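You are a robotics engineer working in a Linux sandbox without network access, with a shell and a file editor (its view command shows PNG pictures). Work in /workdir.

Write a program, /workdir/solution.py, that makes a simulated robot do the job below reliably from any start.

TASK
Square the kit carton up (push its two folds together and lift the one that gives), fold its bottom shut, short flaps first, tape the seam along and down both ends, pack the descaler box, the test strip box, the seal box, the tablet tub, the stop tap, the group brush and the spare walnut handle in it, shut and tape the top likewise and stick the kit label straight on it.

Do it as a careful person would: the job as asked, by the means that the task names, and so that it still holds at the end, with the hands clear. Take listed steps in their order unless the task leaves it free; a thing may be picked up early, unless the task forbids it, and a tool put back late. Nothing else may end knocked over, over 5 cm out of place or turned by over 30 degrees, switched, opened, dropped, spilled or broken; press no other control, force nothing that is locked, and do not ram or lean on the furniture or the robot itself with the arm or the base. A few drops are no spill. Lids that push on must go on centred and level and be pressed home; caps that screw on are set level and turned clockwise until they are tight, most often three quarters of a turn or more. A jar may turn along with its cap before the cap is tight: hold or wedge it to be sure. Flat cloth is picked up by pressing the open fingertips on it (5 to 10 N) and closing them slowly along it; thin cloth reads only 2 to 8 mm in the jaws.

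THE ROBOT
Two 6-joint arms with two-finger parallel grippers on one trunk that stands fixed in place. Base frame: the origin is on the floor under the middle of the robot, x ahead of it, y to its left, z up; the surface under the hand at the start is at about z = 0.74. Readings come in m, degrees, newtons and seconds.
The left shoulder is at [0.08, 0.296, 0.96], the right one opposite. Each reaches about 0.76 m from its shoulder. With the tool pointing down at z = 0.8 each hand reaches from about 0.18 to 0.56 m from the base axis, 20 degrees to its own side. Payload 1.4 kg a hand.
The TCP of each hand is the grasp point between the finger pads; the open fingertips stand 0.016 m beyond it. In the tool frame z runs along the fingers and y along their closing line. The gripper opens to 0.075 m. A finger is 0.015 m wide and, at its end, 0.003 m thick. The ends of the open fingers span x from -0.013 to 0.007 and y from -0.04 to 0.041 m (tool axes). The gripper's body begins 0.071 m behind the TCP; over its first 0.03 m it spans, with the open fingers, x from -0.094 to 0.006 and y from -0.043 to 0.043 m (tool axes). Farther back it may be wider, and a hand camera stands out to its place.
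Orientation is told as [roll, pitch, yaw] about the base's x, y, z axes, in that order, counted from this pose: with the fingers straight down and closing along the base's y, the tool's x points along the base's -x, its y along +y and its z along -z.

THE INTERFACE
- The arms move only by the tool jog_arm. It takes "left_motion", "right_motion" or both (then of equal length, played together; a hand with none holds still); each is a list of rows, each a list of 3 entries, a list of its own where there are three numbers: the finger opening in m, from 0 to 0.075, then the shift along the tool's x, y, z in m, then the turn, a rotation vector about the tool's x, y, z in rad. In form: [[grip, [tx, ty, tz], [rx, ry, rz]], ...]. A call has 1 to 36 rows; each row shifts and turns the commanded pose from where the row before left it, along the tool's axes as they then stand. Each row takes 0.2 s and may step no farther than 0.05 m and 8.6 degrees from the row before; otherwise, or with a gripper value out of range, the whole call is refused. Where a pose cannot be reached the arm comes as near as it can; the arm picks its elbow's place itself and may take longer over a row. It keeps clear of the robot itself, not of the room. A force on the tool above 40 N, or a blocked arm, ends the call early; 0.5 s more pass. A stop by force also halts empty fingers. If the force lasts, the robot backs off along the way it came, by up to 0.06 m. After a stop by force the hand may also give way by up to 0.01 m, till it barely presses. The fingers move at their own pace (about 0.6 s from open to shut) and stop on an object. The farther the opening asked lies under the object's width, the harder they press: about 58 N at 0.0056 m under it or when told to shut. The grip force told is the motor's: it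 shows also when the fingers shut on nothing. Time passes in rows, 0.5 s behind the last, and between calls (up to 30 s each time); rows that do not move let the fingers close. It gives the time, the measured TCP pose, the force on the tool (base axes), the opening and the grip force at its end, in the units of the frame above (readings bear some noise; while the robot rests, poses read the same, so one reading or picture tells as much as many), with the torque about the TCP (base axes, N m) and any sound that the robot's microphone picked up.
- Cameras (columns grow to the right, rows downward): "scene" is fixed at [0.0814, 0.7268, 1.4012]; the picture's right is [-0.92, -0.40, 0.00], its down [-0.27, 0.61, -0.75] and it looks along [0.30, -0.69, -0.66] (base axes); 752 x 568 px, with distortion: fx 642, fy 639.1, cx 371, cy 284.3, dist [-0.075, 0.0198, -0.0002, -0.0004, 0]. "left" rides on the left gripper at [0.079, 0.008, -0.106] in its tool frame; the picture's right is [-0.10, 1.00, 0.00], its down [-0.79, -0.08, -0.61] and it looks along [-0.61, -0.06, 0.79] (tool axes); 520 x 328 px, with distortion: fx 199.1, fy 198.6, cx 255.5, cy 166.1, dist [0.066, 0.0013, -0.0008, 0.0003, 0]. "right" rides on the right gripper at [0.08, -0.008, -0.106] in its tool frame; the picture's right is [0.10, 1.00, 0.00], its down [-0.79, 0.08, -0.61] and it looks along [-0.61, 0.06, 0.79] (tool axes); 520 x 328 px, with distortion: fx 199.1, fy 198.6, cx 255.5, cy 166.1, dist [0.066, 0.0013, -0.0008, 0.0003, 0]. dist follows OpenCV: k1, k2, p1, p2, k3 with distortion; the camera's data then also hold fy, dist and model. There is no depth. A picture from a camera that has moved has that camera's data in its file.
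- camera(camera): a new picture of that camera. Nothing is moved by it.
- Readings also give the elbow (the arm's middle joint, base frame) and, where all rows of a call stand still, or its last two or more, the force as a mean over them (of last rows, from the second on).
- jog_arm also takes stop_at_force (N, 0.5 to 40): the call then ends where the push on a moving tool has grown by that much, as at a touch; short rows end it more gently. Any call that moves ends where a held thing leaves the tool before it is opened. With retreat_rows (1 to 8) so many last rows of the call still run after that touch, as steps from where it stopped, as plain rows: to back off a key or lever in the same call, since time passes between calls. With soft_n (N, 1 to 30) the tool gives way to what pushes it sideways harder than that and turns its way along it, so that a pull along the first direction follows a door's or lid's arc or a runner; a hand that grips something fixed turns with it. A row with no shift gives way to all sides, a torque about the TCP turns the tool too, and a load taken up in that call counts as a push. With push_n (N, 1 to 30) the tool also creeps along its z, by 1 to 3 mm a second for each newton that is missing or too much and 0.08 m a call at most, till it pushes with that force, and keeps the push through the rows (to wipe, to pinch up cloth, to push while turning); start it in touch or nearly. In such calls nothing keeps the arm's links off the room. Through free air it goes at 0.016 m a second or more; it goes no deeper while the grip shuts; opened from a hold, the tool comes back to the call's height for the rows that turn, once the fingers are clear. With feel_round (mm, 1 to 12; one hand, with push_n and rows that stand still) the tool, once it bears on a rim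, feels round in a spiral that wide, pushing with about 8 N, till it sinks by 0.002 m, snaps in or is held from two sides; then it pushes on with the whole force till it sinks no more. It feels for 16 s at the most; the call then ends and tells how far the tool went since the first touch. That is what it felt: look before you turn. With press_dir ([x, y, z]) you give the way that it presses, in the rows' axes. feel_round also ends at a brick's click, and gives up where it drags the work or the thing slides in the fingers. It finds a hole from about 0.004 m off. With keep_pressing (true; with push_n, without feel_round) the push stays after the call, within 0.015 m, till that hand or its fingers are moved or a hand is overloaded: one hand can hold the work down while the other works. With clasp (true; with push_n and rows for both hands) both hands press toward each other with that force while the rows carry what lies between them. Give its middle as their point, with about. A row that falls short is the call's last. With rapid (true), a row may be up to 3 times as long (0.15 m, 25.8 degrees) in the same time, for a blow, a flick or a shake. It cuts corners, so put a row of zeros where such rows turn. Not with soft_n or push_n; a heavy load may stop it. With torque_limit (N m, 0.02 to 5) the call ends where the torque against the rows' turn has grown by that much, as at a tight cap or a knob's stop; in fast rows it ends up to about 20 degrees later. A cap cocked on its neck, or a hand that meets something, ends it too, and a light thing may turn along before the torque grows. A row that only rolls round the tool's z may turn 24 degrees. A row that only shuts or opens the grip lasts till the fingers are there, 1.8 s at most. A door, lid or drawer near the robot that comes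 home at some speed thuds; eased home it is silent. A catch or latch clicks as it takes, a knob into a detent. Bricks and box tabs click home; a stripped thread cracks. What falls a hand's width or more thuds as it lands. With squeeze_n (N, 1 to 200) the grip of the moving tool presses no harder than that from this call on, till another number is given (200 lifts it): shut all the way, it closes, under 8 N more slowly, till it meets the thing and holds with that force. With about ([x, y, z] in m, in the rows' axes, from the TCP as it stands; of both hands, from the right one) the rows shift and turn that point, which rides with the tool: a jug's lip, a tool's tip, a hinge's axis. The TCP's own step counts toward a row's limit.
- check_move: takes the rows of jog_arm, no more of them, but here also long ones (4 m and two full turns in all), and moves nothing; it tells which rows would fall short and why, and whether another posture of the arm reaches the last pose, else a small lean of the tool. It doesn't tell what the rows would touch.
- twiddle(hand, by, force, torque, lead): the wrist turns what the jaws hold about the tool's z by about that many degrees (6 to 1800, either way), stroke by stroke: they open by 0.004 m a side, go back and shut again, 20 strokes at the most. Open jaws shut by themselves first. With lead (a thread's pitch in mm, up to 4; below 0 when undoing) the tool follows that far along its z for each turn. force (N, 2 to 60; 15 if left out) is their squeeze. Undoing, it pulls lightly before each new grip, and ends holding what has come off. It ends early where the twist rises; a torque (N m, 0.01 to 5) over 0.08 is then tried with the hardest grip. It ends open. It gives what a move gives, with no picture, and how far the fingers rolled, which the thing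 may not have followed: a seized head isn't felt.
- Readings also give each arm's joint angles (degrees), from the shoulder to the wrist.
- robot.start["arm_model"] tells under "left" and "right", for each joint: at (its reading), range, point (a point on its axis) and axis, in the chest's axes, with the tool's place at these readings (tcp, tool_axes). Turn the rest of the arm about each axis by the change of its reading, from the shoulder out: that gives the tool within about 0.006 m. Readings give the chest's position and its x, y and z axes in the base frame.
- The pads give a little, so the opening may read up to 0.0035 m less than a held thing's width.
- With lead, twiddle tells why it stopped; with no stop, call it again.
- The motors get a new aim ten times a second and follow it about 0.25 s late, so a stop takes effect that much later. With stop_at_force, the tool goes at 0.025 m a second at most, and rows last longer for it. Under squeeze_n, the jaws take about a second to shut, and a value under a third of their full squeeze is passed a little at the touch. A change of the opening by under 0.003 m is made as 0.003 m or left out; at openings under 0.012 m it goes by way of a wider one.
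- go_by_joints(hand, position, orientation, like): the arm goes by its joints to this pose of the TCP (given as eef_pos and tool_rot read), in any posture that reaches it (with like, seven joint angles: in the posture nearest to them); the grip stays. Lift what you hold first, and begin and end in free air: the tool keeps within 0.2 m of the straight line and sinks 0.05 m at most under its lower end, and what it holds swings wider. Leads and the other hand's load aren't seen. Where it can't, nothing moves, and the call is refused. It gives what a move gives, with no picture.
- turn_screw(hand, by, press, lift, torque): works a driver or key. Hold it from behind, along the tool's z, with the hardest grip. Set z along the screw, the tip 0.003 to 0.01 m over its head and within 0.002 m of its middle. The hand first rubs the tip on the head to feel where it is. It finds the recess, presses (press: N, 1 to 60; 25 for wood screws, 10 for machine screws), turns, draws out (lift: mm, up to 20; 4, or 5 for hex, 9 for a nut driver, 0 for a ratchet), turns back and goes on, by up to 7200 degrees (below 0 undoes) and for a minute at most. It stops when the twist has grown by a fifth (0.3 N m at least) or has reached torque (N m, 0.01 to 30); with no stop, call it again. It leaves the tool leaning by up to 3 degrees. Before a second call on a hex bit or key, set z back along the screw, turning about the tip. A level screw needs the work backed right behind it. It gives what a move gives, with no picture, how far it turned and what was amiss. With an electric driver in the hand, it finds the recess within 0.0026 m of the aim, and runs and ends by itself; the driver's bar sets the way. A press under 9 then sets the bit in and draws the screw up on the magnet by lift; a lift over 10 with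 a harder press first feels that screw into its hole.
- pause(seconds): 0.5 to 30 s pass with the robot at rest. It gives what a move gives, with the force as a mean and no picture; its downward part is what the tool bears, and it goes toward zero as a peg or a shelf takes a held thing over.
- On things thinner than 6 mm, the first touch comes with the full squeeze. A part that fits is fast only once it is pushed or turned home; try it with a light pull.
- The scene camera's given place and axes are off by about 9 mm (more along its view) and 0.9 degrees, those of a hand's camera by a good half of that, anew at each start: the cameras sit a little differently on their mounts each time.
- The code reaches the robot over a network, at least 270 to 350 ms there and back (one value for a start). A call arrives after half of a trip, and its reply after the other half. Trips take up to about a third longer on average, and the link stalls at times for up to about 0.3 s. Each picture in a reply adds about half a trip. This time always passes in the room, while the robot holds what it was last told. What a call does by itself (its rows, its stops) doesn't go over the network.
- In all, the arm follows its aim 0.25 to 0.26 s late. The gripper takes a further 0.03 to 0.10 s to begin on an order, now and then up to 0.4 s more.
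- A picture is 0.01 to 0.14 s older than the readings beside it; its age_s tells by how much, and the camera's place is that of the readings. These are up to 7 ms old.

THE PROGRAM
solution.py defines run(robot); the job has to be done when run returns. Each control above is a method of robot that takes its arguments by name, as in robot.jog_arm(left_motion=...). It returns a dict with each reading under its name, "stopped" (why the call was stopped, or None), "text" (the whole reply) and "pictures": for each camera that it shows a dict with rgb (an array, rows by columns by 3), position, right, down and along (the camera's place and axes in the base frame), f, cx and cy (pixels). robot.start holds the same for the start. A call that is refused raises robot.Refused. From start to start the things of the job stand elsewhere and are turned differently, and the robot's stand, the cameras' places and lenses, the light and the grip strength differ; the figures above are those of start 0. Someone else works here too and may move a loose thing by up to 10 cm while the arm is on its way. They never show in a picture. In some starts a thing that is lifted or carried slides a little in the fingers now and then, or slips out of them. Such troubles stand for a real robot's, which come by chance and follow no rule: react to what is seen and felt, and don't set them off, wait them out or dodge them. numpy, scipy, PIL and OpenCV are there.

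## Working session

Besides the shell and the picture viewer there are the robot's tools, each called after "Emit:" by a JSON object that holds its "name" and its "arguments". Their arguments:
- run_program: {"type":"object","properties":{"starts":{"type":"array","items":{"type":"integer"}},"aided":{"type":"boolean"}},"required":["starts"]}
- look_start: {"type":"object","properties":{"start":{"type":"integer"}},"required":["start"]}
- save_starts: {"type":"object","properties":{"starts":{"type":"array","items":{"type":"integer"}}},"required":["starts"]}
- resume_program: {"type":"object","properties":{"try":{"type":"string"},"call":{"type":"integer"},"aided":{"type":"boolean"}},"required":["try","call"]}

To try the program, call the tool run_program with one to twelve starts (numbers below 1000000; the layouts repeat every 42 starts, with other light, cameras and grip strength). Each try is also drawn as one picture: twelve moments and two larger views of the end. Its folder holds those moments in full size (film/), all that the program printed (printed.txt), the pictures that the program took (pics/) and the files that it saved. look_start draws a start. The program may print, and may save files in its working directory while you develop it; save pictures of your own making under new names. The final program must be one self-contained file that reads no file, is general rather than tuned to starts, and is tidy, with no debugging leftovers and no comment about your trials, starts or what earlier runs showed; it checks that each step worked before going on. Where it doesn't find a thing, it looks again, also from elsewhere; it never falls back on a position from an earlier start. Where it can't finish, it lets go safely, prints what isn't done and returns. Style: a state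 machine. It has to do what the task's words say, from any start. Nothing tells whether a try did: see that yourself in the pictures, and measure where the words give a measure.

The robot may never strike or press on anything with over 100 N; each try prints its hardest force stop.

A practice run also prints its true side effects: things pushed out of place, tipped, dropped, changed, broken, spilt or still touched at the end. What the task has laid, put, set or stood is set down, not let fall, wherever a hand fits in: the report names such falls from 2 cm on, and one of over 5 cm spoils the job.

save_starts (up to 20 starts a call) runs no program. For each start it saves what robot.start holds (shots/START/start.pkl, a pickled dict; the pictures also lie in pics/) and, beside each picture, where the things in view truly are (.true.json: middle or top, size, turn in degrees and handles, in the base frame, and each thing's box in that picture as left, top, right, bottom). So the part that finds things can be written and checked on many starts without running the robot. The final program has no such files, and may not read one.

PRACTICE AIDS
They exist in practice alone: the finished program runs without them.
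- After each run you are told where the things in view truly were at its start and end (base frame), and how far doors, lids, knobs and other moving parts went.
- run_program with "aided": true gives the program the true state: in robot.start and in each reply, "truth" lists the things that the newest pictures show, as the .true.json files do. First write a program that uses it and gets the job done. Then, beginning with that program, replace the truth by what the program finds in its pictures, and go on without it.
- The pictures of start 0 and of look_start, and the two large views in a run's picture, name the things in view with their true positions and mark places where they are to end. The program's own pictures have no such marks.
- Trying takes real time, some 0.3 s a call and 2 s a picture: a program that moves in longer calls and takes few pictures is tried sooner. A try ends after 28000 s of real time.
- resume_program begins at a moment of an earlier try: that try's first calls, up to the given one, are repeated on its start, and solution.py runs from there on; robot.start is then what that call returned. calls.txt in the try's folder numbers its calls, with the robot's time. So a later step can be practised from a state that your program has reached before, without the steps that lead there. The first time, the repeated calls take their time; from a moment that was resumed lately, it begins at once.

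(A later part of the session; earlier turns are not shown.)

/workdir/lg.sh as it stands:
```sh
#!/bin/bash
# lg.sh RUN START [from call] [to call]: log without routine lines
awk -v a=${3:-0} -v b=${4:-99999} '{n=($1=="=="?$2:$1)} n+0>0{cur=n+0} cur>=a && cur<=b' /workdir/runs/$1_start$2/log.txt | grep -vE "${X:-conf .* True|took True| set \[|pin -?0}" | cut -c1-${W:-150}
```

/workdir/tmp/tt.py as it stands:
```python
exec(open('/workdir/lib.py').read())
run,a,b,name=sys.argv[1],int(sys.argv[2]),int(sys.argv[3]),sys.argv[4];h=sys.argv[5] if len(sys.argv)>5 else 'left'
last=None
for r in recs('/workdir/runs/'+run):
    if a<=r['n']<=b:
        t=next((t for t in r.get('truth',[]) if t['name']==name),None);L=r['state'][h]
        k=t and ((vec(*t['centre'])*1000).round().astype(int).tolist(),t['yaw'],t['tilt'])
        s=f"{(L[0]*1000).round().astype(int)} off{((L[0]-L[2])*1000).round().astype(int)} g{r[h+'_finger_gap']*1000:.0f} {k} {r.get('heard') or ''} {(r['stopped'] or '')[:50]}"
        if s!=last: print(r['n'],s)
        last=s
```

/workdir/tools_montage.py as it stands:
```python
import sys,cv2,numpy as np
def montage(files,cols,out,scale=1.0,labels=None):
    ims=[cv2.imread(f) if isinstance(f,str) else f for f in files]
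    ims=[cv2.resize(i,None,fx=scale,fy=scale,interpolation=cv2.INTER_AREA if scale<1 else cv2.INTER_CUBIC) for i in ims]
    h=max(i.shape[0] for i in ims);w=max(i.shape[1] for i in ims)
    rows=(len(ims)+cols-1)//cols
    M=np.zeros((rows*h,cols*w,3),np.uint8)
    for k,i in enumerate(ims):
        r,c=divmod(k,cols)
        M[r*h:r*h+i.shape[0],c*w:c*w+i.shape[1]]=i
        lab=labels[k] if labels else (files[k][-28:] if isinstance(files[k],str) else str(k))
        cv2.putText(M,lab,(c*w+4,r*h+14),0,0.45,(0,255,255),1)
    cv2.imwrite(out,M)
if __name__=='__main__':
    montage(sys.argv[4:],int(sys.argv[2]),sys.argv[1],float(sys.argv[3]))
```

```bash
cd /workdir && W=170 ./lg.sh 093 25 638 1075 | grep -v '^!!' | head -150; ls runs/093_start25/pics | tail -60 | tr '\n' ' '
```

```text
638 SEE q0.90 n3 375 -1 y-90 s90 f0/0 err [ 4 -1  1] max 7 y-89 t90 th=89 rb=90 
== 638 1104s turn_over
== 638 1104s pack
638 take scaler box l at[0.35 0.48] el116 w48 lean-4 tilt0
647 1123s shut | l [0.356 0.483 0.771] off[ 0 -2 -1] 0d g48  y-89 t90 th=89 lb=90 
658 1144s let go | l [ 0.337 -0.009  0.797] off[ 6 -8 11] 2d g48  y-89 t89 th=89 bb=90 fb=90 lb=90 rb=90 
661 inside scaler box ('-2 -42 24', 0, 0) 
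== 661 1148s pack
661 take  strip box l at[0.26 0.48] el131 w34 lean1 tilt0
668 1163s shut | l [0.265 0.486 0.758] off[-1 -3 -2] 0d g34  y-89 t90 th=89 lb=90 
682 inside  strip box ('-1 64 16', 0, 3) 
== 682 1189s pack
682 take nut handle l at[0.53 0.45] el79 w30 lean1 tilt0
693 1207s shut | l [0.534 0.464 0.761] off[-1 -1  0] 0d g31  y-89 t90 th=89 lb=90 
705 1227s let go | l [ 0.399 -0.001  0.781] off[ 4 -4 11] 2d g31  y-89 t90 th=89 bb=90 fb=90 lb=90 rb=90 
708 inside nut handle ('4 29 20', 0, 2) 
== 708 1232s pack
708 take roup brush l at[0.26 0.35] el156 w13 lean-4 tilt0
715 1247s shut | l [0.255 0.335 0.758] off[-2  1 -1] 0d g18  y-89 t90 th=89 bb=90 lb=90 
725 1267s let go | l [ 0.367 -0.006  0.774] off[ 1 -2  6] 1d g18  y-89 t90 th=89 bb=90 fb=90 lb=90 rb=90 
728 inside roup brush ('8 -1 22', 1, 0) 
== 728 1272s pack
728 take seal box l at[0.46 0.48] el80 w50 lean1 tilt0
736 1286s shut | l [0.458 0.485 0.761] off[ 1 -1 -3] 1d g49  y-89 t90 th=89 lb=90 
749 inside seal box ('-1 56 45', 0, 6) 
== 749 1310s pack
749 take tablet tub l at[0.61 0.26] el51 w52 lean1 tilt0
752 conf tablet tub False q0.84 v1.0 -2,-2,-0
756 spot tablet tub True q0.76 v2.0 -2,-3,-0
766 1338s shut | l [0.61  0.255 0.769] off[-4  0 -5] 1d g51  y-89 t90 th=89 fb=90 lb=90 
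779 1358s let go | l [0.329 0.01  0.831] off[-10  11   8] 4d g51  y-89 t90 th=89 fb=90 lb=90 rb=90 
782 inside tablet tub ('-23 -57 61', 13, 0) 
== 782 1363s pack
782 take stop tap l at[0.64 0.05] el53 w22 lean-36 tilt0
795 1384s shut | l [0.637 0.048 0.764] off[1 0 4] 0d g24  y-89 t90 th=89 fb=90 lb=90 rb=90 
800 1395s let go | l [0.279 0.503 0.767] off[4 3 7] 1d g24  y-89 t90 th=89 rb=90 
== 802 1398s pack
802 take stop tap l at[0.28 0.5 ] el126 w22 lean1 tilt0
809 1409s shut | l [0.28  0.5   0.761] off[-3 -3  0] 0d g24  y-89 t90 th=89 lb=90 
821 inside stop tap ('3 52 76', 0, 6) 
== 821 1431s pack
827 SEE q0.89 n3 378 0 y-90 s90 f0/0 err [3 0 1] max 5 y-89 t90 th=89 lb=90 rb=90 
== 827 1438s fold_short_flaps
839 1462s steer  y-50 t90 th=89 lb=90 
845 SEE q0.93 n3 357 -40 y-50 s90 f0/0 err [-3 -1  1] max 4 y-50 t90 th=89 
852 1492s fold_short  y-49 t90 th=89 lt=57 rt=75 
== 852 1492s crease_short_flaps
858 SEE q0.94 n3 346 -46 y-49 s90 f0/0 err [-3 -2  1] max 4 y-49 t90 th=89 lb=90 lt=57 rb=90 rt=75 
866 1518s crease_short  y-49 t90 th=89 lb=90 lt=57 rb=90 rt=75 
== 866 1518s fold_short_flaps
872 1529s steer  y-49 t90 th=89 lb=90 lt=57 rb=90 rt=75 
878 SEE q0.84 n3 345 -45 y-49 s90 f0/0 err [-4 -1  1] max 5 y-49 t90 th=89 lb=90 lt=57 rb=90 rt=75 
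== 878 1536s fold_short_flaps
885 1553s steer  y-49 t90 th=89 lb=90 lt=57 rb=90 rt=75 
891 SEE q0.85 n3 346 -44 y-50 s90 f0/0 err [-3  0  1] max 5 y-49 t90 th=89 lb=90 lt=57 rb=90 rt=75 
899 1584s fold_short  y-49 t90 th=89 lb=90 lt=60 rb=90 rt=79 
== 899 1584s crease_short_flaps
905 SEE q0.95 n3 346 -45 y-49 s90 f0/0 err [-3 -1  1] max 4 y-49 t90 th=89 fb=90 lb=90 lt=60 rb=90 rt=79 
919 1617s crease_short  y-50 t90 th=89 fb=90 lb=90 lt=61 rb=90 rt=89 
== 919 1617s bend_long_flaps
925 SEE q0.94 n3 347 -48 y-49 s90 f2/1 err [-3 -1  1] max 4 y-50 t90 th=89 fb=90 lb=90 lt=61 rb=90 rt=89 
931 1637s shut | l [0.406 0.015 0.916] off[-1  2  2] 0d g3  y-50 t90 th=89 fb=90 lb=90 lt=61 rb=90 rt=88 
942 1653s bend_long  y-55 t90 th=92 fb=90 lb=90 lt=54 rb=90 rt=88 
948 SEE q0.93 n3 360 -52 y-56 s90 f-0/4 err [ 0 -1  1] max 3 y-55 t90 th=92 fb=90 lb=90 lt=54 rt=88 
== 948 1660s crease_short_flaps
954 SEE q0.95 n3 359 -53 y-55 s90 f0/4 err [-1 -2  1] max 4 y-55 t90 th=92 fb=90 lb=90 lt=54 rb=90 rt=88 
962 1682s crease_short  y-55 t90 th=92 fb=90 lb=90 lt=61 rb=90 rt=88 
== 962 1682s fold_short_flaps
970 1695s steer  y-55 t90 th=92 fb=90 lb=90 lt=61 rb=90 rt=88 
976 SEE q0.85 n3 359 -53 y-55 s90 f0/4 err [-1 -2  1] max 4 y-55 t90 th=92 fb=90 lb=90 lt=61 rb=90 rt=88 
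984 1726s fold_short  y-55 t90 th=92 fb=90 lb=90 lt=61 rb=90 rt=88 
== 984 1726s crease_short_flaps
990 SEE q0.93 n3 358 -54 y-56 s90 f0/0 err [-2 -3  1] max 5 y-55 t90 th=92 fb=90 lb=90 lt=61 rb=90 rt=88 
998 1750s crease_short  y-55 t90 th=92 fb=90 lb=90 lt=61 rb=90 rt=88 
== 998 1750s fold_short_flaps
1006 1763s steer  y-55 t90 th=92 fb=90 lb=90 lt=61 rb=90 rt=88 
1012 SEE q0.83 n3 357 -54 y-55 s90 f0/0 err [-2 -3  1] max 5 y-55 t90 th=92 fb=90 lb=90 lt=61 rb=90 rt=88 
1021 1795s fold_short  y-55 t90 th=92 fb=90 lb=90 lt=61 rb=90 rt=88 
== 1021 1795s crease_short_flaps
1027 SEE q0.93 n3 358 -54 y-55 s90 f0/0 err [-1 -3  1] max 5 y-55 t90 th=92 fb=90 lb=90 lt=61 rb=90 rt=88 
1035 1819s crease_short  y-55 t90 th=92 fb=90 lb=90 lt=61 rb=90 rt=88 
== 1035 1819s fold_short_flaps
1043 1833s steer  y-55 t90 th=92 fb=90 lb=90 lt=61 rb=90 rt=88 
1049 SEE q0.83 n3 358 -54 y-55 s90 f0/0 err [-1 -3  1] max 5 y-55 t90 th=92 fb=90 lb=90 lt=61 rb=90 rt=88 
1058 1865s fold_short  y-55 t90 th=92 fb=90 lb=90 lt=61 rb=90 rt=88 
== 1058 1865s crease_short_flaps
1064 SEE q0.93 n3 357 -54 y-56 s90 f0/0 err [-2 -3  1] max 6 y-55 t90 th=92 fb=90 lb=90 lt=61 rb=90 rt=88 
1072 1890s crease_short  y-55 t90 th=92 fb=90 lb=90 lt=61 rb=90 rt=88 
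GIVE UP
== 1072 1890s give_up
779_left.json 779_left.png 801_left.json 801_left.png 804_left.json 804_left.png 805_scene.json 805_scene.png 834_left.json 834_left.png 855_left.json 855_left.png 875_left.json 875_left.png 876_right.json 876_right.png 877_scene.json 877_scene.png 893_left.json 893_left.png 894_right.json 894_right.png 895_scene.json 895_scene.png 906_left.json 906_left.png 907_right.json 907_right.png 908_scene.json 908_scene.png 926_left.json 926_left.png 927_right.json 927_right.png 928_scene.json 928_scene.png 939_left.json 939_left.png 940_right.json 940_right.png 941_scene.json 941_scene.png 953_left.json 953_left.png 954_right.json 954_right.png 955_scene.json 955_scene.png 973_left.json 973_left.png 974_right.json 974_right.png 975_scene.json 975_scene.png 996_left.json 996_left.png 997_right.json 997_right.png 998_scene.json 998_scene.png 
```

```bash
cd /workdir && cat tmp/ins.py; python3 tmp/ins.py 093
```

```text
import re,glob,sys,numpy as np,collections
D=collections.defaultdict(list)
for f in sorted(sum((glob.glob(f'/workdir/runs/{r}_start*/log.txt') for r in sys.argv[1:]),[])):
    L=open(f).read().split('\n')
    for k,l in enumerate(L):
        m=re.match(r"(\d+) inside (.{10}) \('(-?\d+) (-?\d+) (-?\d+)', (-?\d+), (\d+)\)",l)
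        if m:
            g=re.search(r'let go .*off\[\s*(-?\d+)\s+(-?\d+)\s+(-?\d+)',L[k-1])
            D[m.group(2)].append([int(x) for x in m.groups()[2:]]+[int(g.group(3)) if g else 0])
for n,v in D.items():
    v=np.array(v);print(n,'u',v[:,0].min(),v[:,0].max(),'| w',sorted(v[:,1].tolist()),'| z',v[:,2].min(),v[:,2].max(),'tilt',v[:,4].max(),'up',sorted(v[:,5].tolist())[-6:], 'yaw',sorted(v[:,3].tolist())[::len(v)-1])
scaler box u -2 9 | w [-49, -48, -47, -46, -46, -45, -45, -44, -42, -41] | z 24 24 tilt 0 up [0, 0, 6, 6, 11, 16] yaw [-1, 2]
 strip box u -3 3 | w [56, 59, 59, 59, 59, 60, 62, 62, 62, 64] | z 16 18 tilt 3 up [0, 0, 0, 0, 0, 7] yaw [-2, 1]
nut handle u -15 7 | w [22, 22, 22, 23, 24, 25, 25, 26, 28, 29] | z 20 20 tilt 2 up [0, 5, 6, 6, 11, 11] yaw [-2, 1]
roup brush u -13 11 | w [-8, -6, -6, -4, -4, -4, -2, -1, 0, 6] | z 22 22 tilt 0 up [0, 6, 9, 10, 12, 12] yaw [-2, 1]
tablet tub u -23 5 | w [-57, -47, -45, -44, -43, -42, -41, -41, -40, -38] | z 61 61 tilt 0 up [0, 0, 0, 0, 2, 8] yaw [-54, 83]
```

```bash
cd /workdir && ls runs/093_start25/pics | grep png | sort -n | tail -75 | tr '\n' ' '; grep -n "inside" runs/093_start*/log.txt | grep -E "tap|seal" | cut -c1-120
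```

```text
615_scene.png 630_left.png 631_right.png 632_scene.png 635_left.png 638_right.png 639_scene.png 652_left.png 653_right.png 654_scene.png 668_left.png 669_right.png 670_scene.png 682_left.png 683_right.png 684_scene.png 688_left.png 710_left.png 732_left.png 759_left.png 779_left.png 801_left.png 804_left.png 805_scene.png 834_left.png 855_left.png 875_left.png 876_right.png 877_scene.png 893_left.png 894_right.png 895_scene.png 906_left.png 907_right.png 908_scene.png 926_left.png 927_right.png 928_scene.png 939_left.png 940_right.png 941_scene.png 953_left.png 954_right.png 955_scene.png 973_left.png 974_right.png 975_scene.png 996_left.png 997_right.png 998_scene.png 1002_left.png 1003_right.png 1004_scene.png 1024_left.png 1025_right.png 1026_scene.png 1038_left.png 1039_right.png 1040_scene.png 1060_left.png 1061_right.png 1062_scene.png 1075_left.png 1076_right.png 1077_scene.png 1097_left.png 1098_right.png 1099_scene.png 1112_left.png 1113_right.png 1114_scene.png 1131_right.png 1132_scene.png 1151_right.png 1152_scene.png runs/093_start20/log.txt:156:730 inside seal box ('4 53 44', 1, 9) 
runs/093_start20/log.txt:168:768 inside stop tap ('2 49 76', 0, 10) 
runs/093_start23/log.txt:134:639 inside seal box ('3 57 45', -1, 6) 
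runs/093_start23/log.txt:154:701 inside stop tap ('-2 49 77', 0, 6) 
runs/093_start24/log.txt:205:868 inside seal box ('1 56 44', 1, 9) 
runs/093_start24/log.txt:217:916 inside stop tap ('3 51 76', -1, 10) 
runs/093_start25/log.txt:153:749 inside seal box ('-1 56 45', 0, 6) 
runs/093_start25/log.txt:174:821 inside stop tap ('3 52 76', 0, 6) 
runs/093_start26/log.txt:161:768 inside seal box ('-4 54 45', -1, 6) 
runs/093_start26/log.txt:173:813 inside stop tap ('0 47 77', 0, 7) 
runs/093_start27/log.txt:143:672 inside seal box ('-2 54 46', -5, 6) 
runs/093_start27/log.txt:155:709 inside stop tap ('-0 50 77', -1, 7) 
runs/093_start28/log.txt:152:698 inside seal box ('0 56 46', 1, 6) 
runs/093_start28/log.txt:164:742 inside stop tap ('-2 48 77', 1, 6) 
runs/093_start29/log.txt:139:682 inside seal box ('0 55 44', 0, 10) 
runs/093_start29/log.txt:151:725 inside stop tap ('-3 52 76', 0, 10) 
runs/093_start30/log.txt:191:751 inside seal box ('0 56 45', -2, 6) 
runs/093_start30/log.txt:203:787 inside stop tap ('-1 48 77', 0, 6) 
runs/093_start31/log.txt:148:698 inside seal box ('-6 56 44', 1, 11) 
runs/093_start31/log.txt:160:739 inside stop tap ('-2 45 77', -1, 6) 
```

```bash
cd /workdir && cat src/things.py
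```

```text
# ---------------------------------------------------------------- finding things in pictures

# Tones of the materials as log red/green, log blue/green and log green, less those of the table.
TONES = {"table": [(0, 0, 0), (-0.02, -0.01, -0.6), (0.1, 0.03, 0.1)],
         "green": [(-0.3, -0.26, -0.3), (-0.5, -0.36, -0.9), (-0.15, -0.17, -0.2)],
         "blue": [(-0.1, 0.62, -0.5), (-0.12, 0.48, -0.9)],
         "yellow": [(0.5, -0.95, 0), (0.5, -0.85, -0.7)],
         "orange": [(0.95, -0.53, -0.4), (0.97, -0.55, -1.1)],
         "cardboard": [(0.56, -0.22, -0.3), (0.54, -0.25, -1.1)],
         "brass": [(0.48, -0.52, -0.5), (0.25, -0.55, -0.7)],
         "tape": [(0.73, -0.5, -0.45)],
         "red": [(1.3, 0.02, -0.8)],
         "walnut": [(0.88, -0.16, -1.0)],
         "black": [(0.3, 0.1, -1.2), (0.25, 0.05, -2.0)],
         "white": [(0.35, 0.12, 0.35), (0.34, 0.05, 0.05)],
         "grey": [(0.33, 0.05, -0.45)]}
MATERIALS = list(TONES) + ["hidden"]
TONE_WEIGHTS = np.float32([1, 1, 0.3])


def tones(picture):
    logs = np.log(cv2.GaussianBlur(picture.rgb.astype(np.float32), (0, 0), 0.7) + 8)
    return np.dstack([logs[..., 0] - logs[..., 1], logs[..., 2] - logs[..., 1], logs[..., 1]])


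def grid(xs, ys, height=0.0):
    return np.stack(np.broadcast_arrays(xs[:, None], ys[None], TABLE + height), -1)


def table_tone(pictures):
    """The table's tone in the pictures of one camera."""
    points = grid(np.arange(0.3, 0.62, 0.01), np.arange(-0.5, 0.5, 0.01))
    seen = np.vstack([picture.sample(tones(picture), points)[picture.sample(1 - picture.hidden, points) > 0]
                      for picture in pictures])
    green = seen[(seen[:, 0] - 0.5 * seen[:, 1] < -0.05) & (seen[:, 1] < 0.1) & (seen[:, 2] > 3.8)]
    return np.median(green, 0) if len(green) > 50 else vec(-0.34, -0.15, 5.05)


def classify(picture, table):
    """Gives each pixel the number of its material."""
    picture.hidden |= picture.facing([grown(part, 0.006) for part in STAND[:2]])
    own = (tones(picture) - np.float32(table)) * TONE_WEIGHTS
    known = np.float32(sum(TONES.values(), [])) * TONE_WEIGHTS
    numbers = np.repeat(np.arange(len(TONES)), [len(some) for some in TONES.values()])
    picture.labels = np.uint8(numbers[(own @ known.T - (known ** 2).sum(1) / 2).argmax(-1)])
    picture.labels[picture.hidden > 0] = MATERIALS.index("hidden")


def showing(picture, *materials):
    return np.isin(picture.labels, [MATERIALS.index(name) for name in materials])


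def evidence(picture, materials, others=-0.3):
    """How much each pixel speaks for a thing of these materials. Print on it and its blurred rim count as its own,
    and so does what shows through the carton's opening."""
    own = cv2.morphologyEx(np.uint8(showing(picture, *materials)), cv2.MORPH_CLOSE, np.ones((5, 5), np.uint8))
    if "cardboard" in materials:
        _, patches, sizes, _ = cv2.connectedComponentsWithStats(1 - (own | picture.hidden))
        own |= (patches > 0) & (sizes[patches, cv2.CC_STAT_AREA] < 0.02 * own.size) & ~showing(picture, "table", "white", "grey")
    rim = (cv2.dilate(own, np.ones((3, 3), np.uint8)) > 0) & (others > -0.5)
    worth = np.select([picture.hidden > 0, own > 0, showing(picture, "table"), rim], [0, 1, -1, 1], others)
    return cv2.GaussianBlur(np.float32(worth * picture.trust), (0, 0), 1.0)


def slab(x0, x1, half, z0, z1):
    return np.array([[x, y, z] for x in (x0, x1) for y in (-half, half) for z in (z0, z1)])


def disc(x, y, radius, z0, z1):
    return np.array([vec(x, y, z) + radius * heading(a) for a in range(0, 360, 20) for z in (z0, z1)])


class Window:
    """The part of a picture round some convex parts, enlarged, with what each pixel is worth."""

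    def __init__(self, picture, parts, worth):
        self.picture = picture
        pixels, depths = picture.project(np.vstack(parts))
        margin = 0.03 * picture.focus[0] / max(depths.min(), 0.05)
        self.corner = np.maximum(pixels.min(0) - margin, 0)
        extent = np.maximum(np.minimum(pixels.max(0) + margin, picture.rgb.shape[1::-1]) - self.corner, 1)
        self.zoom = np.clip(300 / extent.max(), 1, 4)
        cut = lambda image: cv2.warpAffine(image, self.zoom * np.c_[np.eye(2), -self.corner], (extent * self.zoom).astype(int))
        self.shown = cut(np.float32((picture.hidden == 0) * picture.trust)) * (depths.min() > 0.03)
        self.seen = float(np.vdot(self.cover(parts), self.shown))
        whole = cv2.contourArea(cv2.convexHull(np.float32(pixels))) * self.zoom ** 2
        self.share = min(1.0, self.seen / max(min(whole, sum(map(cv2.contourArea, self.outlines(parts))) / 256), 1))
        self.worth = cut(worth(picture)) if self.seen > 100 else None

    def outlines(self, parts):
        pixels = ((self.picture.project(part)[0] - self.corner) * self.zoom * 16 for part in parts)
        return [cv2.convexHull(np.clip(some, -1e5, 1e5).astype(np.int32)) for some in pixels]

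    def cover(self, parts):
        mask = np.zeros(self.shown.shape, np.float32)
        for outline in self.outlines(parts):
            cv2.fillConvexPoly(mask, outline, 1, cv2.LINE_8, 4)
        return mask


@dataclass
class Fit:
    """Fitted values, how many pixels speak for them, their share of the outline, and how many whole views there are."""
    values: np.ndarray
    support: float = 0.0
    agreement: float = 0.0
    views: float = 0.0


def fit_outline(parts_of, values, steps, pictures, materials, others=-0.3):
    """Changes the values, in ever smaller steps, till the outline of parts_of(values) lies on the materials."""
    values, steps = vec(*values), vec(*steps)
    windows = [Window(picture, parts_of(values), lambda picture: evidence(picture, materials, others)) for picture in pictures]
    windows = sorted((window for window in windows if window.worth is not None),
                     key=lambda window: -window.seen * window.share / window.zoom ** 2)[:6]
    if not windows:
        return Fit(values)

    def score(values):
        parts = parts_of(values)
        return sum(float(np.vdot(window.cover(parts), window.worth)) / window.zoom ** 2 for window in windows)

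    best = score(values)
    for size in (1, 0.5, 0.25, 0.12):
        for _ in range(8):
            before = best
            for step in np.diag(steps * size)[steps > 0]:
                for sign in (1, -1):
                    other = score(values + sign * step)
                    if other > best:
                        best, values = other, values + sign * step
                        break
            if best == before:
                break
    seen = [float(np.vdot(window.cover(parts_of(values)), window.shown)) for window in windows]
    area = sum(max(now, window.seen) / window.zoom ** 2 for now, window in zip(seen, windows))
    return Fit(values, best, best / area, sum(window.share for window in windows))


@dataclass(eq=False)
class Thing:
    """A rigid thing, known by the outline of its convex parts in their materials. Its axes stand on the table.
    It is gripped across its y, at `hold` (x and the fingertips' height), where it is `width` wide;
    the line of the jaws may slope by up to `tilt`. `tumbled` is how to know it once it may lie any way up."""
    name: str
    materials: list
    parts: list
    size: tuple
    others: float = -0.3
    least: float = 0.33
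    yaws: range = range(0, 360, 15)
    offset: np.ndarray = 0.0
    leaning: float = 0.0
    hold: tuple = (0.0, 0.005)
    width: float = 0.0
    tilt: float = 0.0
    squeeze: float = 10.0
    weight: float = 0.4
    balls: np.ndarray = None
    tumbled: tuple = None
    at: np.ndarray = None
    yaw: float = 0.0
    home: tuple = None
    misses: int = 0

    def placed(self, values):
        return [on_table(values) + part @ turn(Z, values[2]).T for part in self.parts]

    def block(self):
        middle, axes, half = block(self.at + turn(Z, self.yaw) @ (self.offset + np.zeros(3)), self.yaw, self.size)
        return middle, axes @ turn(X, -self.leaning), half

    def guesses(self, pictures, near, within, allowed):
        """The likeliest places and turns: where the parts' tops show their materials, with something else round them."""
        cell = 0.004 if self.size[0] < 0.2 else 0.008
        half = int(np.abs(np.vstack(self.parts)[:, :2]).max() * 1.42 / cell) + 5
        xs, ys = (np.arange(-within - half * cell, within + half * cell, cell) + middle for middle in near[:2])
        images = [evidence(picture, self.materials, -1.0) for picture in pictures]
        maps = []
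        for part in self.parts:
            points = grid(xs, ys, np.median(part[:, 2]) if self.size[2] < 0.1 else 0.0)
            views = np.array([picture.sample(image, points) * (unit(picture.place - points)[..., 2] > 0.5)
                              for picture, image in zip(pictures, images)])
            maps.append(np.float32(views.sum(0) / (np.abs(views).sum(0) + 0.3)))
        found, barred = [], ~allowed(grid(xs[half:-half], ys[half:-half]))
        for yaw in self.yaws:
            feet = np.zeros((len(self.parts), 2 * half + 1, 2 * half + 1), np.uint8)
            for foot, part in zip(feet, self.parts):
                outline = ((part @ turn(Z, yaw).T)[:, 1::-1] / cell + half) * 16
                cv2.fillConvexPoly(foot, cv2.convexHull(outline.astype(np.int32)), 1, cv2.LINE_8, 4)
            ring = cv2.dilate(feet.max(0), np.ones((9, 9), np.uint8)) - cv2.dilate(feet.max(0), np.ones((3, 3), np.uint8))
            match = sum(cv2.matchTemplate(seen, np.float32(foot / feet.sum() - ring / ring.sum() / len(maps)), cv2.TM_CCORR)
                        for seen, foot in zip(maps, feet))
            match[barred] = -9
            i, j = np.unravel_index(match.argmax(), match.shape)
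            found.append((match[i, j], xs[i + half], ys[j + half], yaw))
        found.sort(reverse=True)
        return [found[0][1:]] + [guess[1:] for guess in found if abs(wrap(guess[3] - found[0][3])) > 60][:1]

    def fit(self, pictures, guess):
        steps = (0.004, 0.004, min(6.0, 0.5 / self.size[0]) * (len(self.yaws) > 1))
        return fit_outline(self.placed, guess, steps, pictures, self.materials, self.others)

    def find(self, pictures, near, within, allowed):
        """Looks for the thing round a place; tells whether it was seen."""
        fits = [self.fit(pictures, guess) for guess in self.guesses(pictures, near, within, allowed)]
        fit = max(fits, key=lambda fit: fit.agreement * min(fit.views, 1))
        if fit.agreement * min(fit.views / 0.6, 1) < self.least or fit.views < 0.4 or not allowed(on_table(fit.values)):
            return False
        self.at, self.yaw = on_table(fit.values), wrap(fit.values[2])
        return True

    def confirm(self, pictures):
        """Whether close pictures show the thing about where it is known to be; if so, the place is made exact."""
        fit = self.fit(pictures, vec(*self.at[:2], self.yaw))
        at, yaw = on_table(fit.values), fit.values[2]
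        if fit.agreement < 0.45 or fit.views < 0.2 or norm(at - self.at) > 0.012 or abs(yaw - self.yaw) > 12:
            return False
        self.at, self.yaw = at, yaw
        return True


def box_thing(name, material, length, width, height):
    return Thing(name, [material], [slab(-length / 2, length / 2, width / 2, 0, height)], (length, width, height),
                 others=-0.1, yaws=range(0, 180, 15), hold=(0.0, height - 0.018), width=width,
                 tilt=bearing((width, height - 0.006)), squeeze=8.0)


def kit_items():
    return [box_thing("descaler box", "green", 0.095, 0.048, 0.034),
            box_thing("test strip box", "orange", 0.075, 0.034, 0.022),
            box_thing("seal box", "yellow", 0.06, 0.05, 0.026),
            Thing("tablet tub", ["blue"], [disc(0, 0, 0.026, 0.03, 0.039)], (0.052, 0.052, 0.039),
                  others=-0.6, yaws=range(1), hold=(0.0, 0.018), width=0.052,
                  tumbled=(["blue", "white"], [disc(0, 0, 0.025, 0, 0.039)], 0.0)),
            Thing("stop tap", ["brass", "red"], [slab(-0.026, 0.026, 0.0105, 0, 0.021), slab(-0.019, 0.019, 0.005, 0.03, 0.036)],
                  (0.052, 0.024, 0.036), others=0.0, yaws=range(0, 180, 15), width=0.022, tilt=18.0, squeeze=20.0, weight=1.0),
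            Thing("group brush", ["black"], [slab(-0.0635, 0.04, 0.006, 0.001, 0.012), slab(0.04, 0.0635, 0.009, 0, 0.026)],
                  (0.127, 0.022, 0.03), others=0.6, hold=(0.01, 0.003), width=0.013, tilt=28.0, squeeze=20.0),
            Thing("spare walnut handle", ["walnut"],
                  [slab(-0.0575, 0.01, 0.013, 0.002, 0.026), slab(0.01, 0.042, 0.009, 0.005, 0.023),
                   slab(0.042, 0.0575, 0.004, 0.01, 0.018)],
                  (0.115, 0.032, 0.028), others=0.6, hold=(-0.008, 0.005), width=0.03, tilt=43.0, squeeze=20.0)]


def tools():
    facing = range(-135, -44, 9)
    leaflet = np.vstack([slab(-0.21, 0.21, 0.096, 0, 0), slab(-0.21, 0.21, 0, 0.265, 0.265) + 0.07 * Y])
    gun_balls = np.array([[x, 0, 0.029, 0.018] for x in (-0.05, -0.02, 0.01, 0.04)]
                         + [[x, y, 0.029, 0.032] for x, y in ((0.075, 0.005), (0.19, -0.018), (0.228, -0.024))]
                         + [[0.135 + 0.03 * cos(a), 0.027 + 0.03 * sin(a), 0.029, 0.032] for a in range(0, 360, 60)])
    return [Thing("tape gun", ["blue"], [slab(-0.06, 0.06, 0.011, 0.014, 0.044), disc(0.135, 0.027, 0.037, 0.05, 0.055)],
                  (0.307, 0.125, 0.058), others=-0.6, offset=vec(0.094, 0.018, 0),
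                  hold=(0.04, 0.008), width=0.022, squeeze=200.0, weight=4.0, balls=gun_balls),
            Thing("label", ["white"], [slab(-0.038, 0.038, 0.057, 0.075, 0.075)], (0.12, 0.148, 0.075),
                  others=-0.8, least=0.55, yaws=facing, offset=0.012 * Y),
            Thing("leaflet", ["white", "grey"], [leaflet], (0.42, 0.17, 0.36), others=0.0, yaws=facing, leaning=25.0)]


def table_edges(pictures):
    """The table's near right and far left corner."""
    xs, ys = np.arange(0.05, 0.9, 0.005), np.arange(-0.5, 0.9, 0.005)
    seen = sum(picture.sample(np.float32(showing(picture, "table")), grid(xs, ys)) for picture in pictures) > 1.5
    near, left = xs[np.argmax(seen.sum(1) > 30)], ys[::-1][np.argmax(seen.sum(0)[::-1] > 25)]
    return vec(near, left - 1.29), vec(near + 0.68, left)


# ---------------------------------------------------------------- the carton

LENGTH, WIDTH, FLAP, BOARD = 0.24, 0.17, 0.086, 0.004
LONG_HINGE, SHORT_HINGE = 0.051, 0.047      # from the walls' middle
CARTON = ["cardboard", "tape"]


@dataclass(frozen=True, eq=False)
class Carton:
    """The carton's pose and shape. Its long walls run along `yaw`, to the right, and meet the short ones at
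    `skew` degrees. Lying, `at` is under the lowest wall's middle; standing, under the tube's middle.
    `folds` tells how far the near, right, far and left flap are folded at the end that is up, or lying, that
    faces the robot. `shut` tells whether the other end is closed."""
    at: np.ndarray
    yaw: float
    skew: float = 2.0
    standing: bool = False
    folds: tuple = (0.0, 0.0, 0.0, 0.0)
    shut: bool = False
    labelled: bool = False

    @property
    def along(self):
        return heading(self.yaw)

    @property
    def across(self):
        return heading(self.yaw + 90)

    @property
    def middle(self):
        if self.standing:
            return self.at + (LONG_HINGE + (BOARD / 2 if self.shut else FLAP)) * Z
        return self.at + BOARD * Z + WIDTH / 2 * (cos(self.skew) * self.along + sin(self.skew) * Z)

    @property
    def top(self):
        return self.middle + (LONG_HINGE + BOARD / 2) * Z

    @property
    def values(self):
        return vec(*self.at[:2], self.yaw, self.skew, *self.folds[::2])

    def changed(self, values):
        return replace(self, at=on_table(values), yaw=values[2], skew=float(np.clip(values[3], 1, 135)),
                       folds=(min(values[4], 90.0), self.folds[1], min(values[5], 90.0), self.folds[3]))

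    def moved(self, x, y, yaw):
        return replace(self, at=on_table((x, y)), yaw=yaw)

    def near(self, other, distance, degrees):
        return norm(self.at - other.at) < distance and abs(self.yaw - other.yaw) < degrees

    def towards(self, other, share):
        return self.changed(self.values + share * (other.values - self.values))

    def way_to(self, *goals):
        """This carton on its way to these places in turn, in small steps."""
        way = [self]
        for goal in goals:
            count = int(max(norm(goal.at - way[-1].at) / 0.012, abs(goal.yaw - way[-1].yaw) / 4)) + 1
            way += [way[-1].towards(goal, share) for share in np.arange(1, count + 1) / count]
        return way

    def panels(self):
        """Walls and flaps, each as its middle, its axes and half its extent."""
        u, middle = self.along, self.middle
        axis, normal = (Z, self.across) if self.standing else (-self.across, Z)
        e = cos(self.skew) * u + sin(self.skew) * normal
        panels = []
        for way, length, offset, hinge, fold in zip((u, e, -u, -e), (LENGTH, WIDTH) * 2,
                                                    (-WIDTH * e, LENGTH * u, WIDTH * e, -LENGTH * u),
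                                                    (LONG_HINGE, SHORT_HINGE) * 2, self.folds):
            inward = np.cross(axis, way)
            wall = middle + offset / 2 - BOARD / 2 * inward
            panels.append((wall, np.column_stack([way, axis, inward]), vec(length / 2, hinge, BOARD / 2)))
            for end, angle in ((axis, fold), (-axis, 90.0 * self.shut)):
                flap = cos(angle) * end + sin(angle) * inward
                panels.append((wall + hinge * end + FLAP / 2 * flap, np.column_stack([way, flap, np.cross(way, flap)]),
                               vec(length / 2 - 0.002, FLAP / 2, BOARD / 2)))
        return panels

    def parts(self):
        return [middle + CORNERS * half @ axes.T for middle, axes, half in self.panels()]

    def block(self):
        local = (np.vstack(self.parts()) - self.at) @ turn(Z, self.yaw)
        low, high = local.min(0), local.max(0)
        return block(self.at + turn(Z, self.yaw) @ (low + high) / 2, self.yaw, (*(high - low)[:2], high[2]))

    def fitted(self, pictures):
        """The carton like this one that suits the pictures best, and its fit."""
        tube, springing = self.folds[1] == 0 and not self.shut, self.folds[1] == 90 and self.folds[0] < 90
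        steps = (0.008, 0.008, 3.0, 6.0 * tube, 10.0 * springing, 10.0 * springing)
        carton, materials = self, CARTON + ["white"] * self.labelled
        for _ in range(4):
            fit = fit_outline(lambda values: self.changed(values).parts(), carton.values, steps, pictures, materials, others=-0.6)
            before, carton = carton, self.changed(fit.values)
            if norm(carton.at - before.at) < 0.005:
                break
        return carton, fit

    def sought(self, pictures):
        """This carton at the place and turn, not far from its own, where the pictures show most of it."""
        images = [evidence(picture, CARTON, -0.6) for picture in pictures]
        middles = grid(*(np.arange(-0.24, 0.25, 0.02) + middle for middle in self.at[:2])).reshape(-1, 3)
        points = np.vstack([middle + 0.8 * CORNERS[::2] * half @ axes.T for middle, axes, half in self.panels()]) - self.at
        turns = range(-40, 41, 8)
        worth = np.array([sum(picture.sample(image, middles[:, None] + points @ turn(Z, by).T).sum(1)
                              for picture, image in zip(pictures, images)) for by in turns])
        i, j = np.unravel_index(worth.argmax(), worth.shape)
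        return self.moved(*middles[j, :2], self.yaw + turns[i])


def flat_carton(pictures, allowed):
    """Searches the table for the flat carton."""
    sheet = Thing("carton", ["cardboard"], [slab(-0.12, 0.29, 0.135, 0, 0.01)], (0.41, 0.27, 0.01), yaws=range(-135, -44, 6))
    x, y, yaw = sheet.guesses(pictures, vec(0.4, 0), 0.25, allowed)[0]
    return Carton(on_table((x, y)), yaw).fitted(pictures)
```

```bash
cd /workdir && python3 tools_montage.py tmp/e.png 2 1.6 runs/093_start25/pics/875_left.png runs/093_start25/pics/906_left.png runs/093_start25/pics/926_left.png runs/093_start25/pics/973_left.png; python3 tmp/tt.py 093_start25 838 870 'stop tap' l | cut -c1-160 | head -50
```

```text
Traceback (most recent call last):
  File "/workdir/tmp/tt.py", line 6, in <module>
    t=next((t for t in r.get('truth',[]) if t['name']==name),None);L=r['state'][h]
                                                                     ~~~~~~~~~~^^^
KeyError: 'l'
```

View /workdir/tmp/e.png

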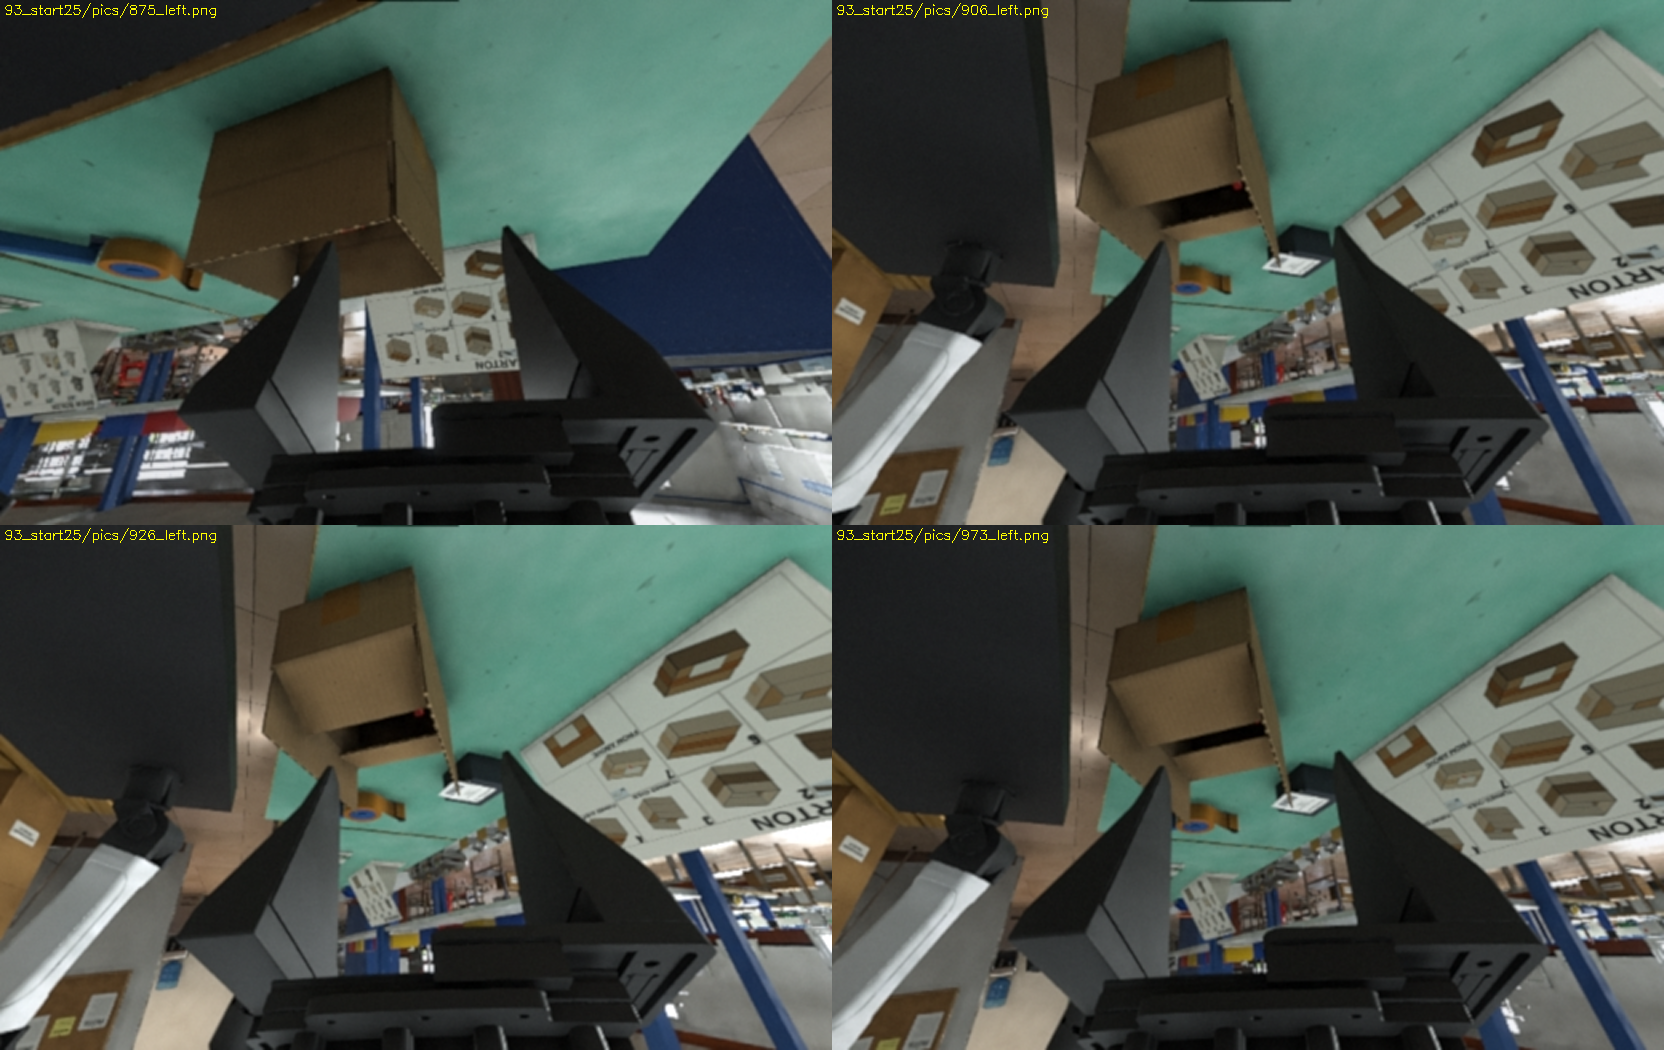

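```bash
cd /workdir && cat tmp/tt.py; python3 tmp/tt.py 093_start25 756 784 'tablet tub' left | cut -c1-170; grep -h "inside tablet" runs/09*_start*/log.txt runs/08[6-9]_start*/log.txt | awk '{print $5}' | tr -d "('" | sort -n | tr '\n' ' '
```

```text
exec(open('/workdir/lib.py').read())
run,a,b,name=sys.argv[1],int(sys.argv[2]),int(sys.argv[3]),sys.argv[4];h=sys.argv[5] if len(sys.argv)>5 else 'left'
last=None
for r in recs('/workdir/runs/'+run):
    if a<=r['n']<=b:
        t=next((t for t in r.get('truth',[]) if t['name']==name),None);L=r['state'][h]
        k=t and ((vec(*t['centre'])*1000).round().astype(int).tolist(),t['yaw'],t['tilt'])
        s=f"{(L[0]*1000).round().astype(int)} off{((L[0]-L[2])*1000).round().astype(int)} g{r[h+'_finger_gap']*1000:.0f} {k} {r.get('heard') or ''} {(r['stopped'] or '')[:50]}"
        if s!=last: print(r['n'],s)
        last=s
756 [504 227 959] off[-1  0  0] g74 ([616, 259, 759], -90.0, 0)  
757 [623 254 851] off[ 9 -1  2] g74 ([616, 259, 759], -90.0, 0)  
758 [611 254 810] off[-2 -1 -9] g74 ([616, 259, 759], -90.0, 0)  
759 [614 256 820] off[0 0 1] g74 ([616, 259, 759], -90.0, 0)  
760 [613 256 818] off[ 0  1 -1] g74 ([616, 259, 759], -90.0, 0)  
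761 [614 255 798] off[1 0 1] g74 ([616, 259, 759], -90.0, 0)  
762 [616 256 801] off[3 0 5] g74 ([616, 259, 759], -90.0, 0)  
763 [615 255 796] off[ 1  0 -1] g74 ([616, 259, 759], -90.0, 0)  
764 [612 256 794] off[-2  0 -2] g74 ([616, 259, 759], -90.0, 0)  
765 [612 255 773] off[-2  0 -1] g74 ([616, 259, 759], -90.0, 0)  
766 [610 255 769] off[-4  0 -5] g51 ([607, 264, 761], -90.0, 0)  
767 [613 257 791] off[0 1 5] g51 ([611, 264, 783], -90.0, 1)  
768 [614 257 825] off[1 1 6] g51 ([608, 264, 815], -90.0, 1)  
769 [348   4 980] off[-4  1 -6] g51 ([375, -19, 1015], -61.0, 18)  
770 [354  -1 993] off[ 2 -4  8] g51 ([370, -14, 1008], -61.0, 18)  
771 [354   0 991] off[ 2 -3  6] g51 ([359, 2, 979], -60.0, 11)  
772 [350   4 984] off[-2  1 -1] g51 ([354, 8, 970], -61.0, 9)  
773 [346  -7 858] off[ 7 -6 -5] g51 ([345, 0, 845], -62.0, 18)  
775 [345  -7 858] off[ 6 -6 -5] g51 ([345, 0, 845], -62.0, 19)  
776 [346  -9 860] off[ 7 -8 -3] g51 ([346, -2, 846], -62.0, 19)  
777 [347 -10 861] off[  8 -10  -2] g51 ([348, -3, 847], -62.0, 18)  
778 [331   8 842] off[-8  9  7] g51 ([329, 16, 830], -62.0, 22)  
779 [329  10 831] off[-10  11   8] g51 ([327, 18, 820], -62.0, 23)  
780 [329  10 835] off[-10  11   8] g60 ([318, 22, 801], -77.0, 0)  
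781 [342  -4 860] off[ 3 -3 -3] g60 ([318, 22, 801], -77.0, 0)  
782 [340  16 987] off[-12  13   2] g60 ([318, 22, 801], -77.0, 0)  
783 [620  68 829] off[-1  5  2] g70 ([318, 22, 801], -77.0, 0)  
784 [620  68 830] off[-1  5  2] g70 ([318, 22, 801], -77.0, 0)  
-23 -9 -5 -4 -3 -2 -2 -1 -1 -1 -1 -1 -1 -1 -1 -1 -1 -0 -0 0 1 1 1 1 1 1 1 1 2 2 2 2 2 2 2 3 4 5 
```

```bash
cd /workdir && W=170 ./lg.sh 093 31 574 870 | grep -v '^!!' | head -90
```

```text
574 SEE q0.89 n3 366 2 y-90 s90 f0/0 err [-1  2  1] max 4 y-90 t90 th=89 lb=90 
== 574 1099s turn_over
== 574 1099s pack
574 take scaler box l at[0.38 0.47] el103 w48 lean-4 tilt0
583 1118s shut | l [0.384 0.471 0.771] off[ 1  0 -1] 0d g47  y-90 t90 th=89 rb=90 
597 inside scaler box ('-2 -49 24', 0, 0) 
== 597 1144s pack
597 take  strip box l at[0.37 0.55] el88 w34 lean1 tilt0
604 1159s shut | l [0.362 0.547 0.758] off[-1  1 -2] 0d g33  y-90 t90 th=89 rb=90 
Trouble in pack: the move was stopped: stopped in row 14 (left hand): the held thing left the tool; the commanded pose is now the measured one
== 607 1168s recover
614 spot  strip box True q0.81 v1.3 -3,2,-3
620 SEE q0.88 n3 367 2 y-90 s90 f0/0 err [0 2 1] max 4 y-90 t90 th=89 lb=90 
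== 620 1187s pack
620 take  strip box l at[0.5  0.26] el71 w34 lean1 tilt0
629 1207s shut | l [0.497 0.265 0.757] off[-2  1 -3] 0d g33 thud y-90 t90 th=89 bb=90 fb=90 
639 inside  strip box ('3 59 17', -1, 3) 
== 639 1227s pack
639 take nut handle l at[0.28 0.34] el150 w30 lean1 tilt0
645 1240s shut | l [0.27  0.342 0.759] off[-3 -1 -2] 0d g31  y-90 t90 th=89 bb=90 
656 inside nut handle ('-15 22 20', 0, 1) 
== 656 1263s pack
656 take roup brush l at[0.57 0.21] el49 w13 lean-9 tilt0
668 1281s shut | l [0.567 0.209 0.761] off[2 1 1] 0d g18  y-90 t90 th=89 bb=90 fb=90 
678 inside roup brush ('10 -8 22', 0, 0) 
== 678 1303s pack
678 take seal box l at[0.28 0.45] el128 w50 lean1 tilt0
684 1318s shut | l [0.273 0.456 0.764] off[ 0 -1  0] 0d g50  y-90 t90 th=89 rb=90 
698 inside seal box ('-6 56 44', 1, 11) 
== 698 1345s pack
698 take tablet tub l at[0.28 0.55] el110 w52 lean1 tilt0
707 1362s shut | l [0.278 0.545 0.774] off[0 1 0] 0d g51  y-90 t90 th=89 rb=90 
718 inside tablet tub ('-1 -43 61', -36, 0) 
== 718 1385s pack
718 take stop tap l at[0.46 0.52] el80 w22 lean1 tilt0
725 1399s shut | l [0.456 0.517 0.759] off[-1 -1 -2] 0d g24  y-90 t90 th=89 rb=90 
739 inside stop tap ('-2 45 77', -1, 6) 
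== 739 1430s pack
745 SEE q0.89 n3 367 4 y-89 s90 f0/0 err [0 4 1] max 5 y-90 t90 th=89 lb=90 rb=90 
== 745 1438s fold_short_flaps
756 1461s steer  y-52 t90 th=89 lb=90 
762 SEE q0.92 n3 367 -36 y-52 s90 f0/0 err [-4  2  1] max 6 y-52 t90 th=89 
769 1493s fold_short  y-53 t90 th=89 lt=78 rt=74 
== 769 1493s crease_short_flaps
775 SEE q0.92 n3 356 -45 y-53 s90 f0/0 err [-3  2  1] max 5 y-53 t90 th=89 lt=78 rb=90 rt=74 
790 1528s crease_short  y-54 t90 th=89 lt=151 rb=90 rt=86 
== 790 1528s bend_long_flaps
796 SEE q0.89 n3 352 -39 y-54 s90 f-1/-2 err [-4  5  1] max 8 y-54 t90 th=89 lt=151 rt=86 
800 1547s shut | l [0.421 0.018 0.914] off[ 0 -1 -1] 0d g3  y-54 t90 th=89 fb=90 ft=-2 lt=151 rt=86 
806 1557s bend_long  y-57 t90 th=89 ft=24 lt=151 rt=86 
812 SEE q0.89 n3 360 -42 y-56 s90 f5/29 err [-3  3  1] max 5 y-57 t90 th=89 ft=24 lt=151 rt=86 
817 1578s shut | l [ 0.288 -0.079  0.914] off[-1  2  0] 0d g3  y-57 t90 th=89 bb=90 bt=4 ft=24 lt=151 rt=86 
827 1594s bend_long  y-33 t90 th=89 bt=21 ft=18 lt=151 rt=86 
== 827 1594s press_long_flaps
833 SEE q0.89 n3 463 -20 y-33 s90 f27/19 err [-2  3  1] max 5 y-33 t90 th=89 bt=21 ft=18 lt=151 rt=86 
848 1626s press_long  y-33 t90 th=89 bt=47 ft=47 lt=151 rt=88 
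== 848 1626s check_flaps
854 SEE q0.88 n3 463 -20 y-33 s90 f57/52 err [-2  3  1] max 5 y-33 t90 th=89 bt=47 ft=47 lb=90 lt=151 
== 854 1633s take_gun
854 take tape gun r at[ 0.36 -0.6 ] el93 w22 lean6 tilt0
863 1655s shut | r [ 0.399 -0.58   0.762] off[ 1  1 -1] 0d g22  y-33 t90 th=89 lt=151 
== 865 1658s tape_seam
```

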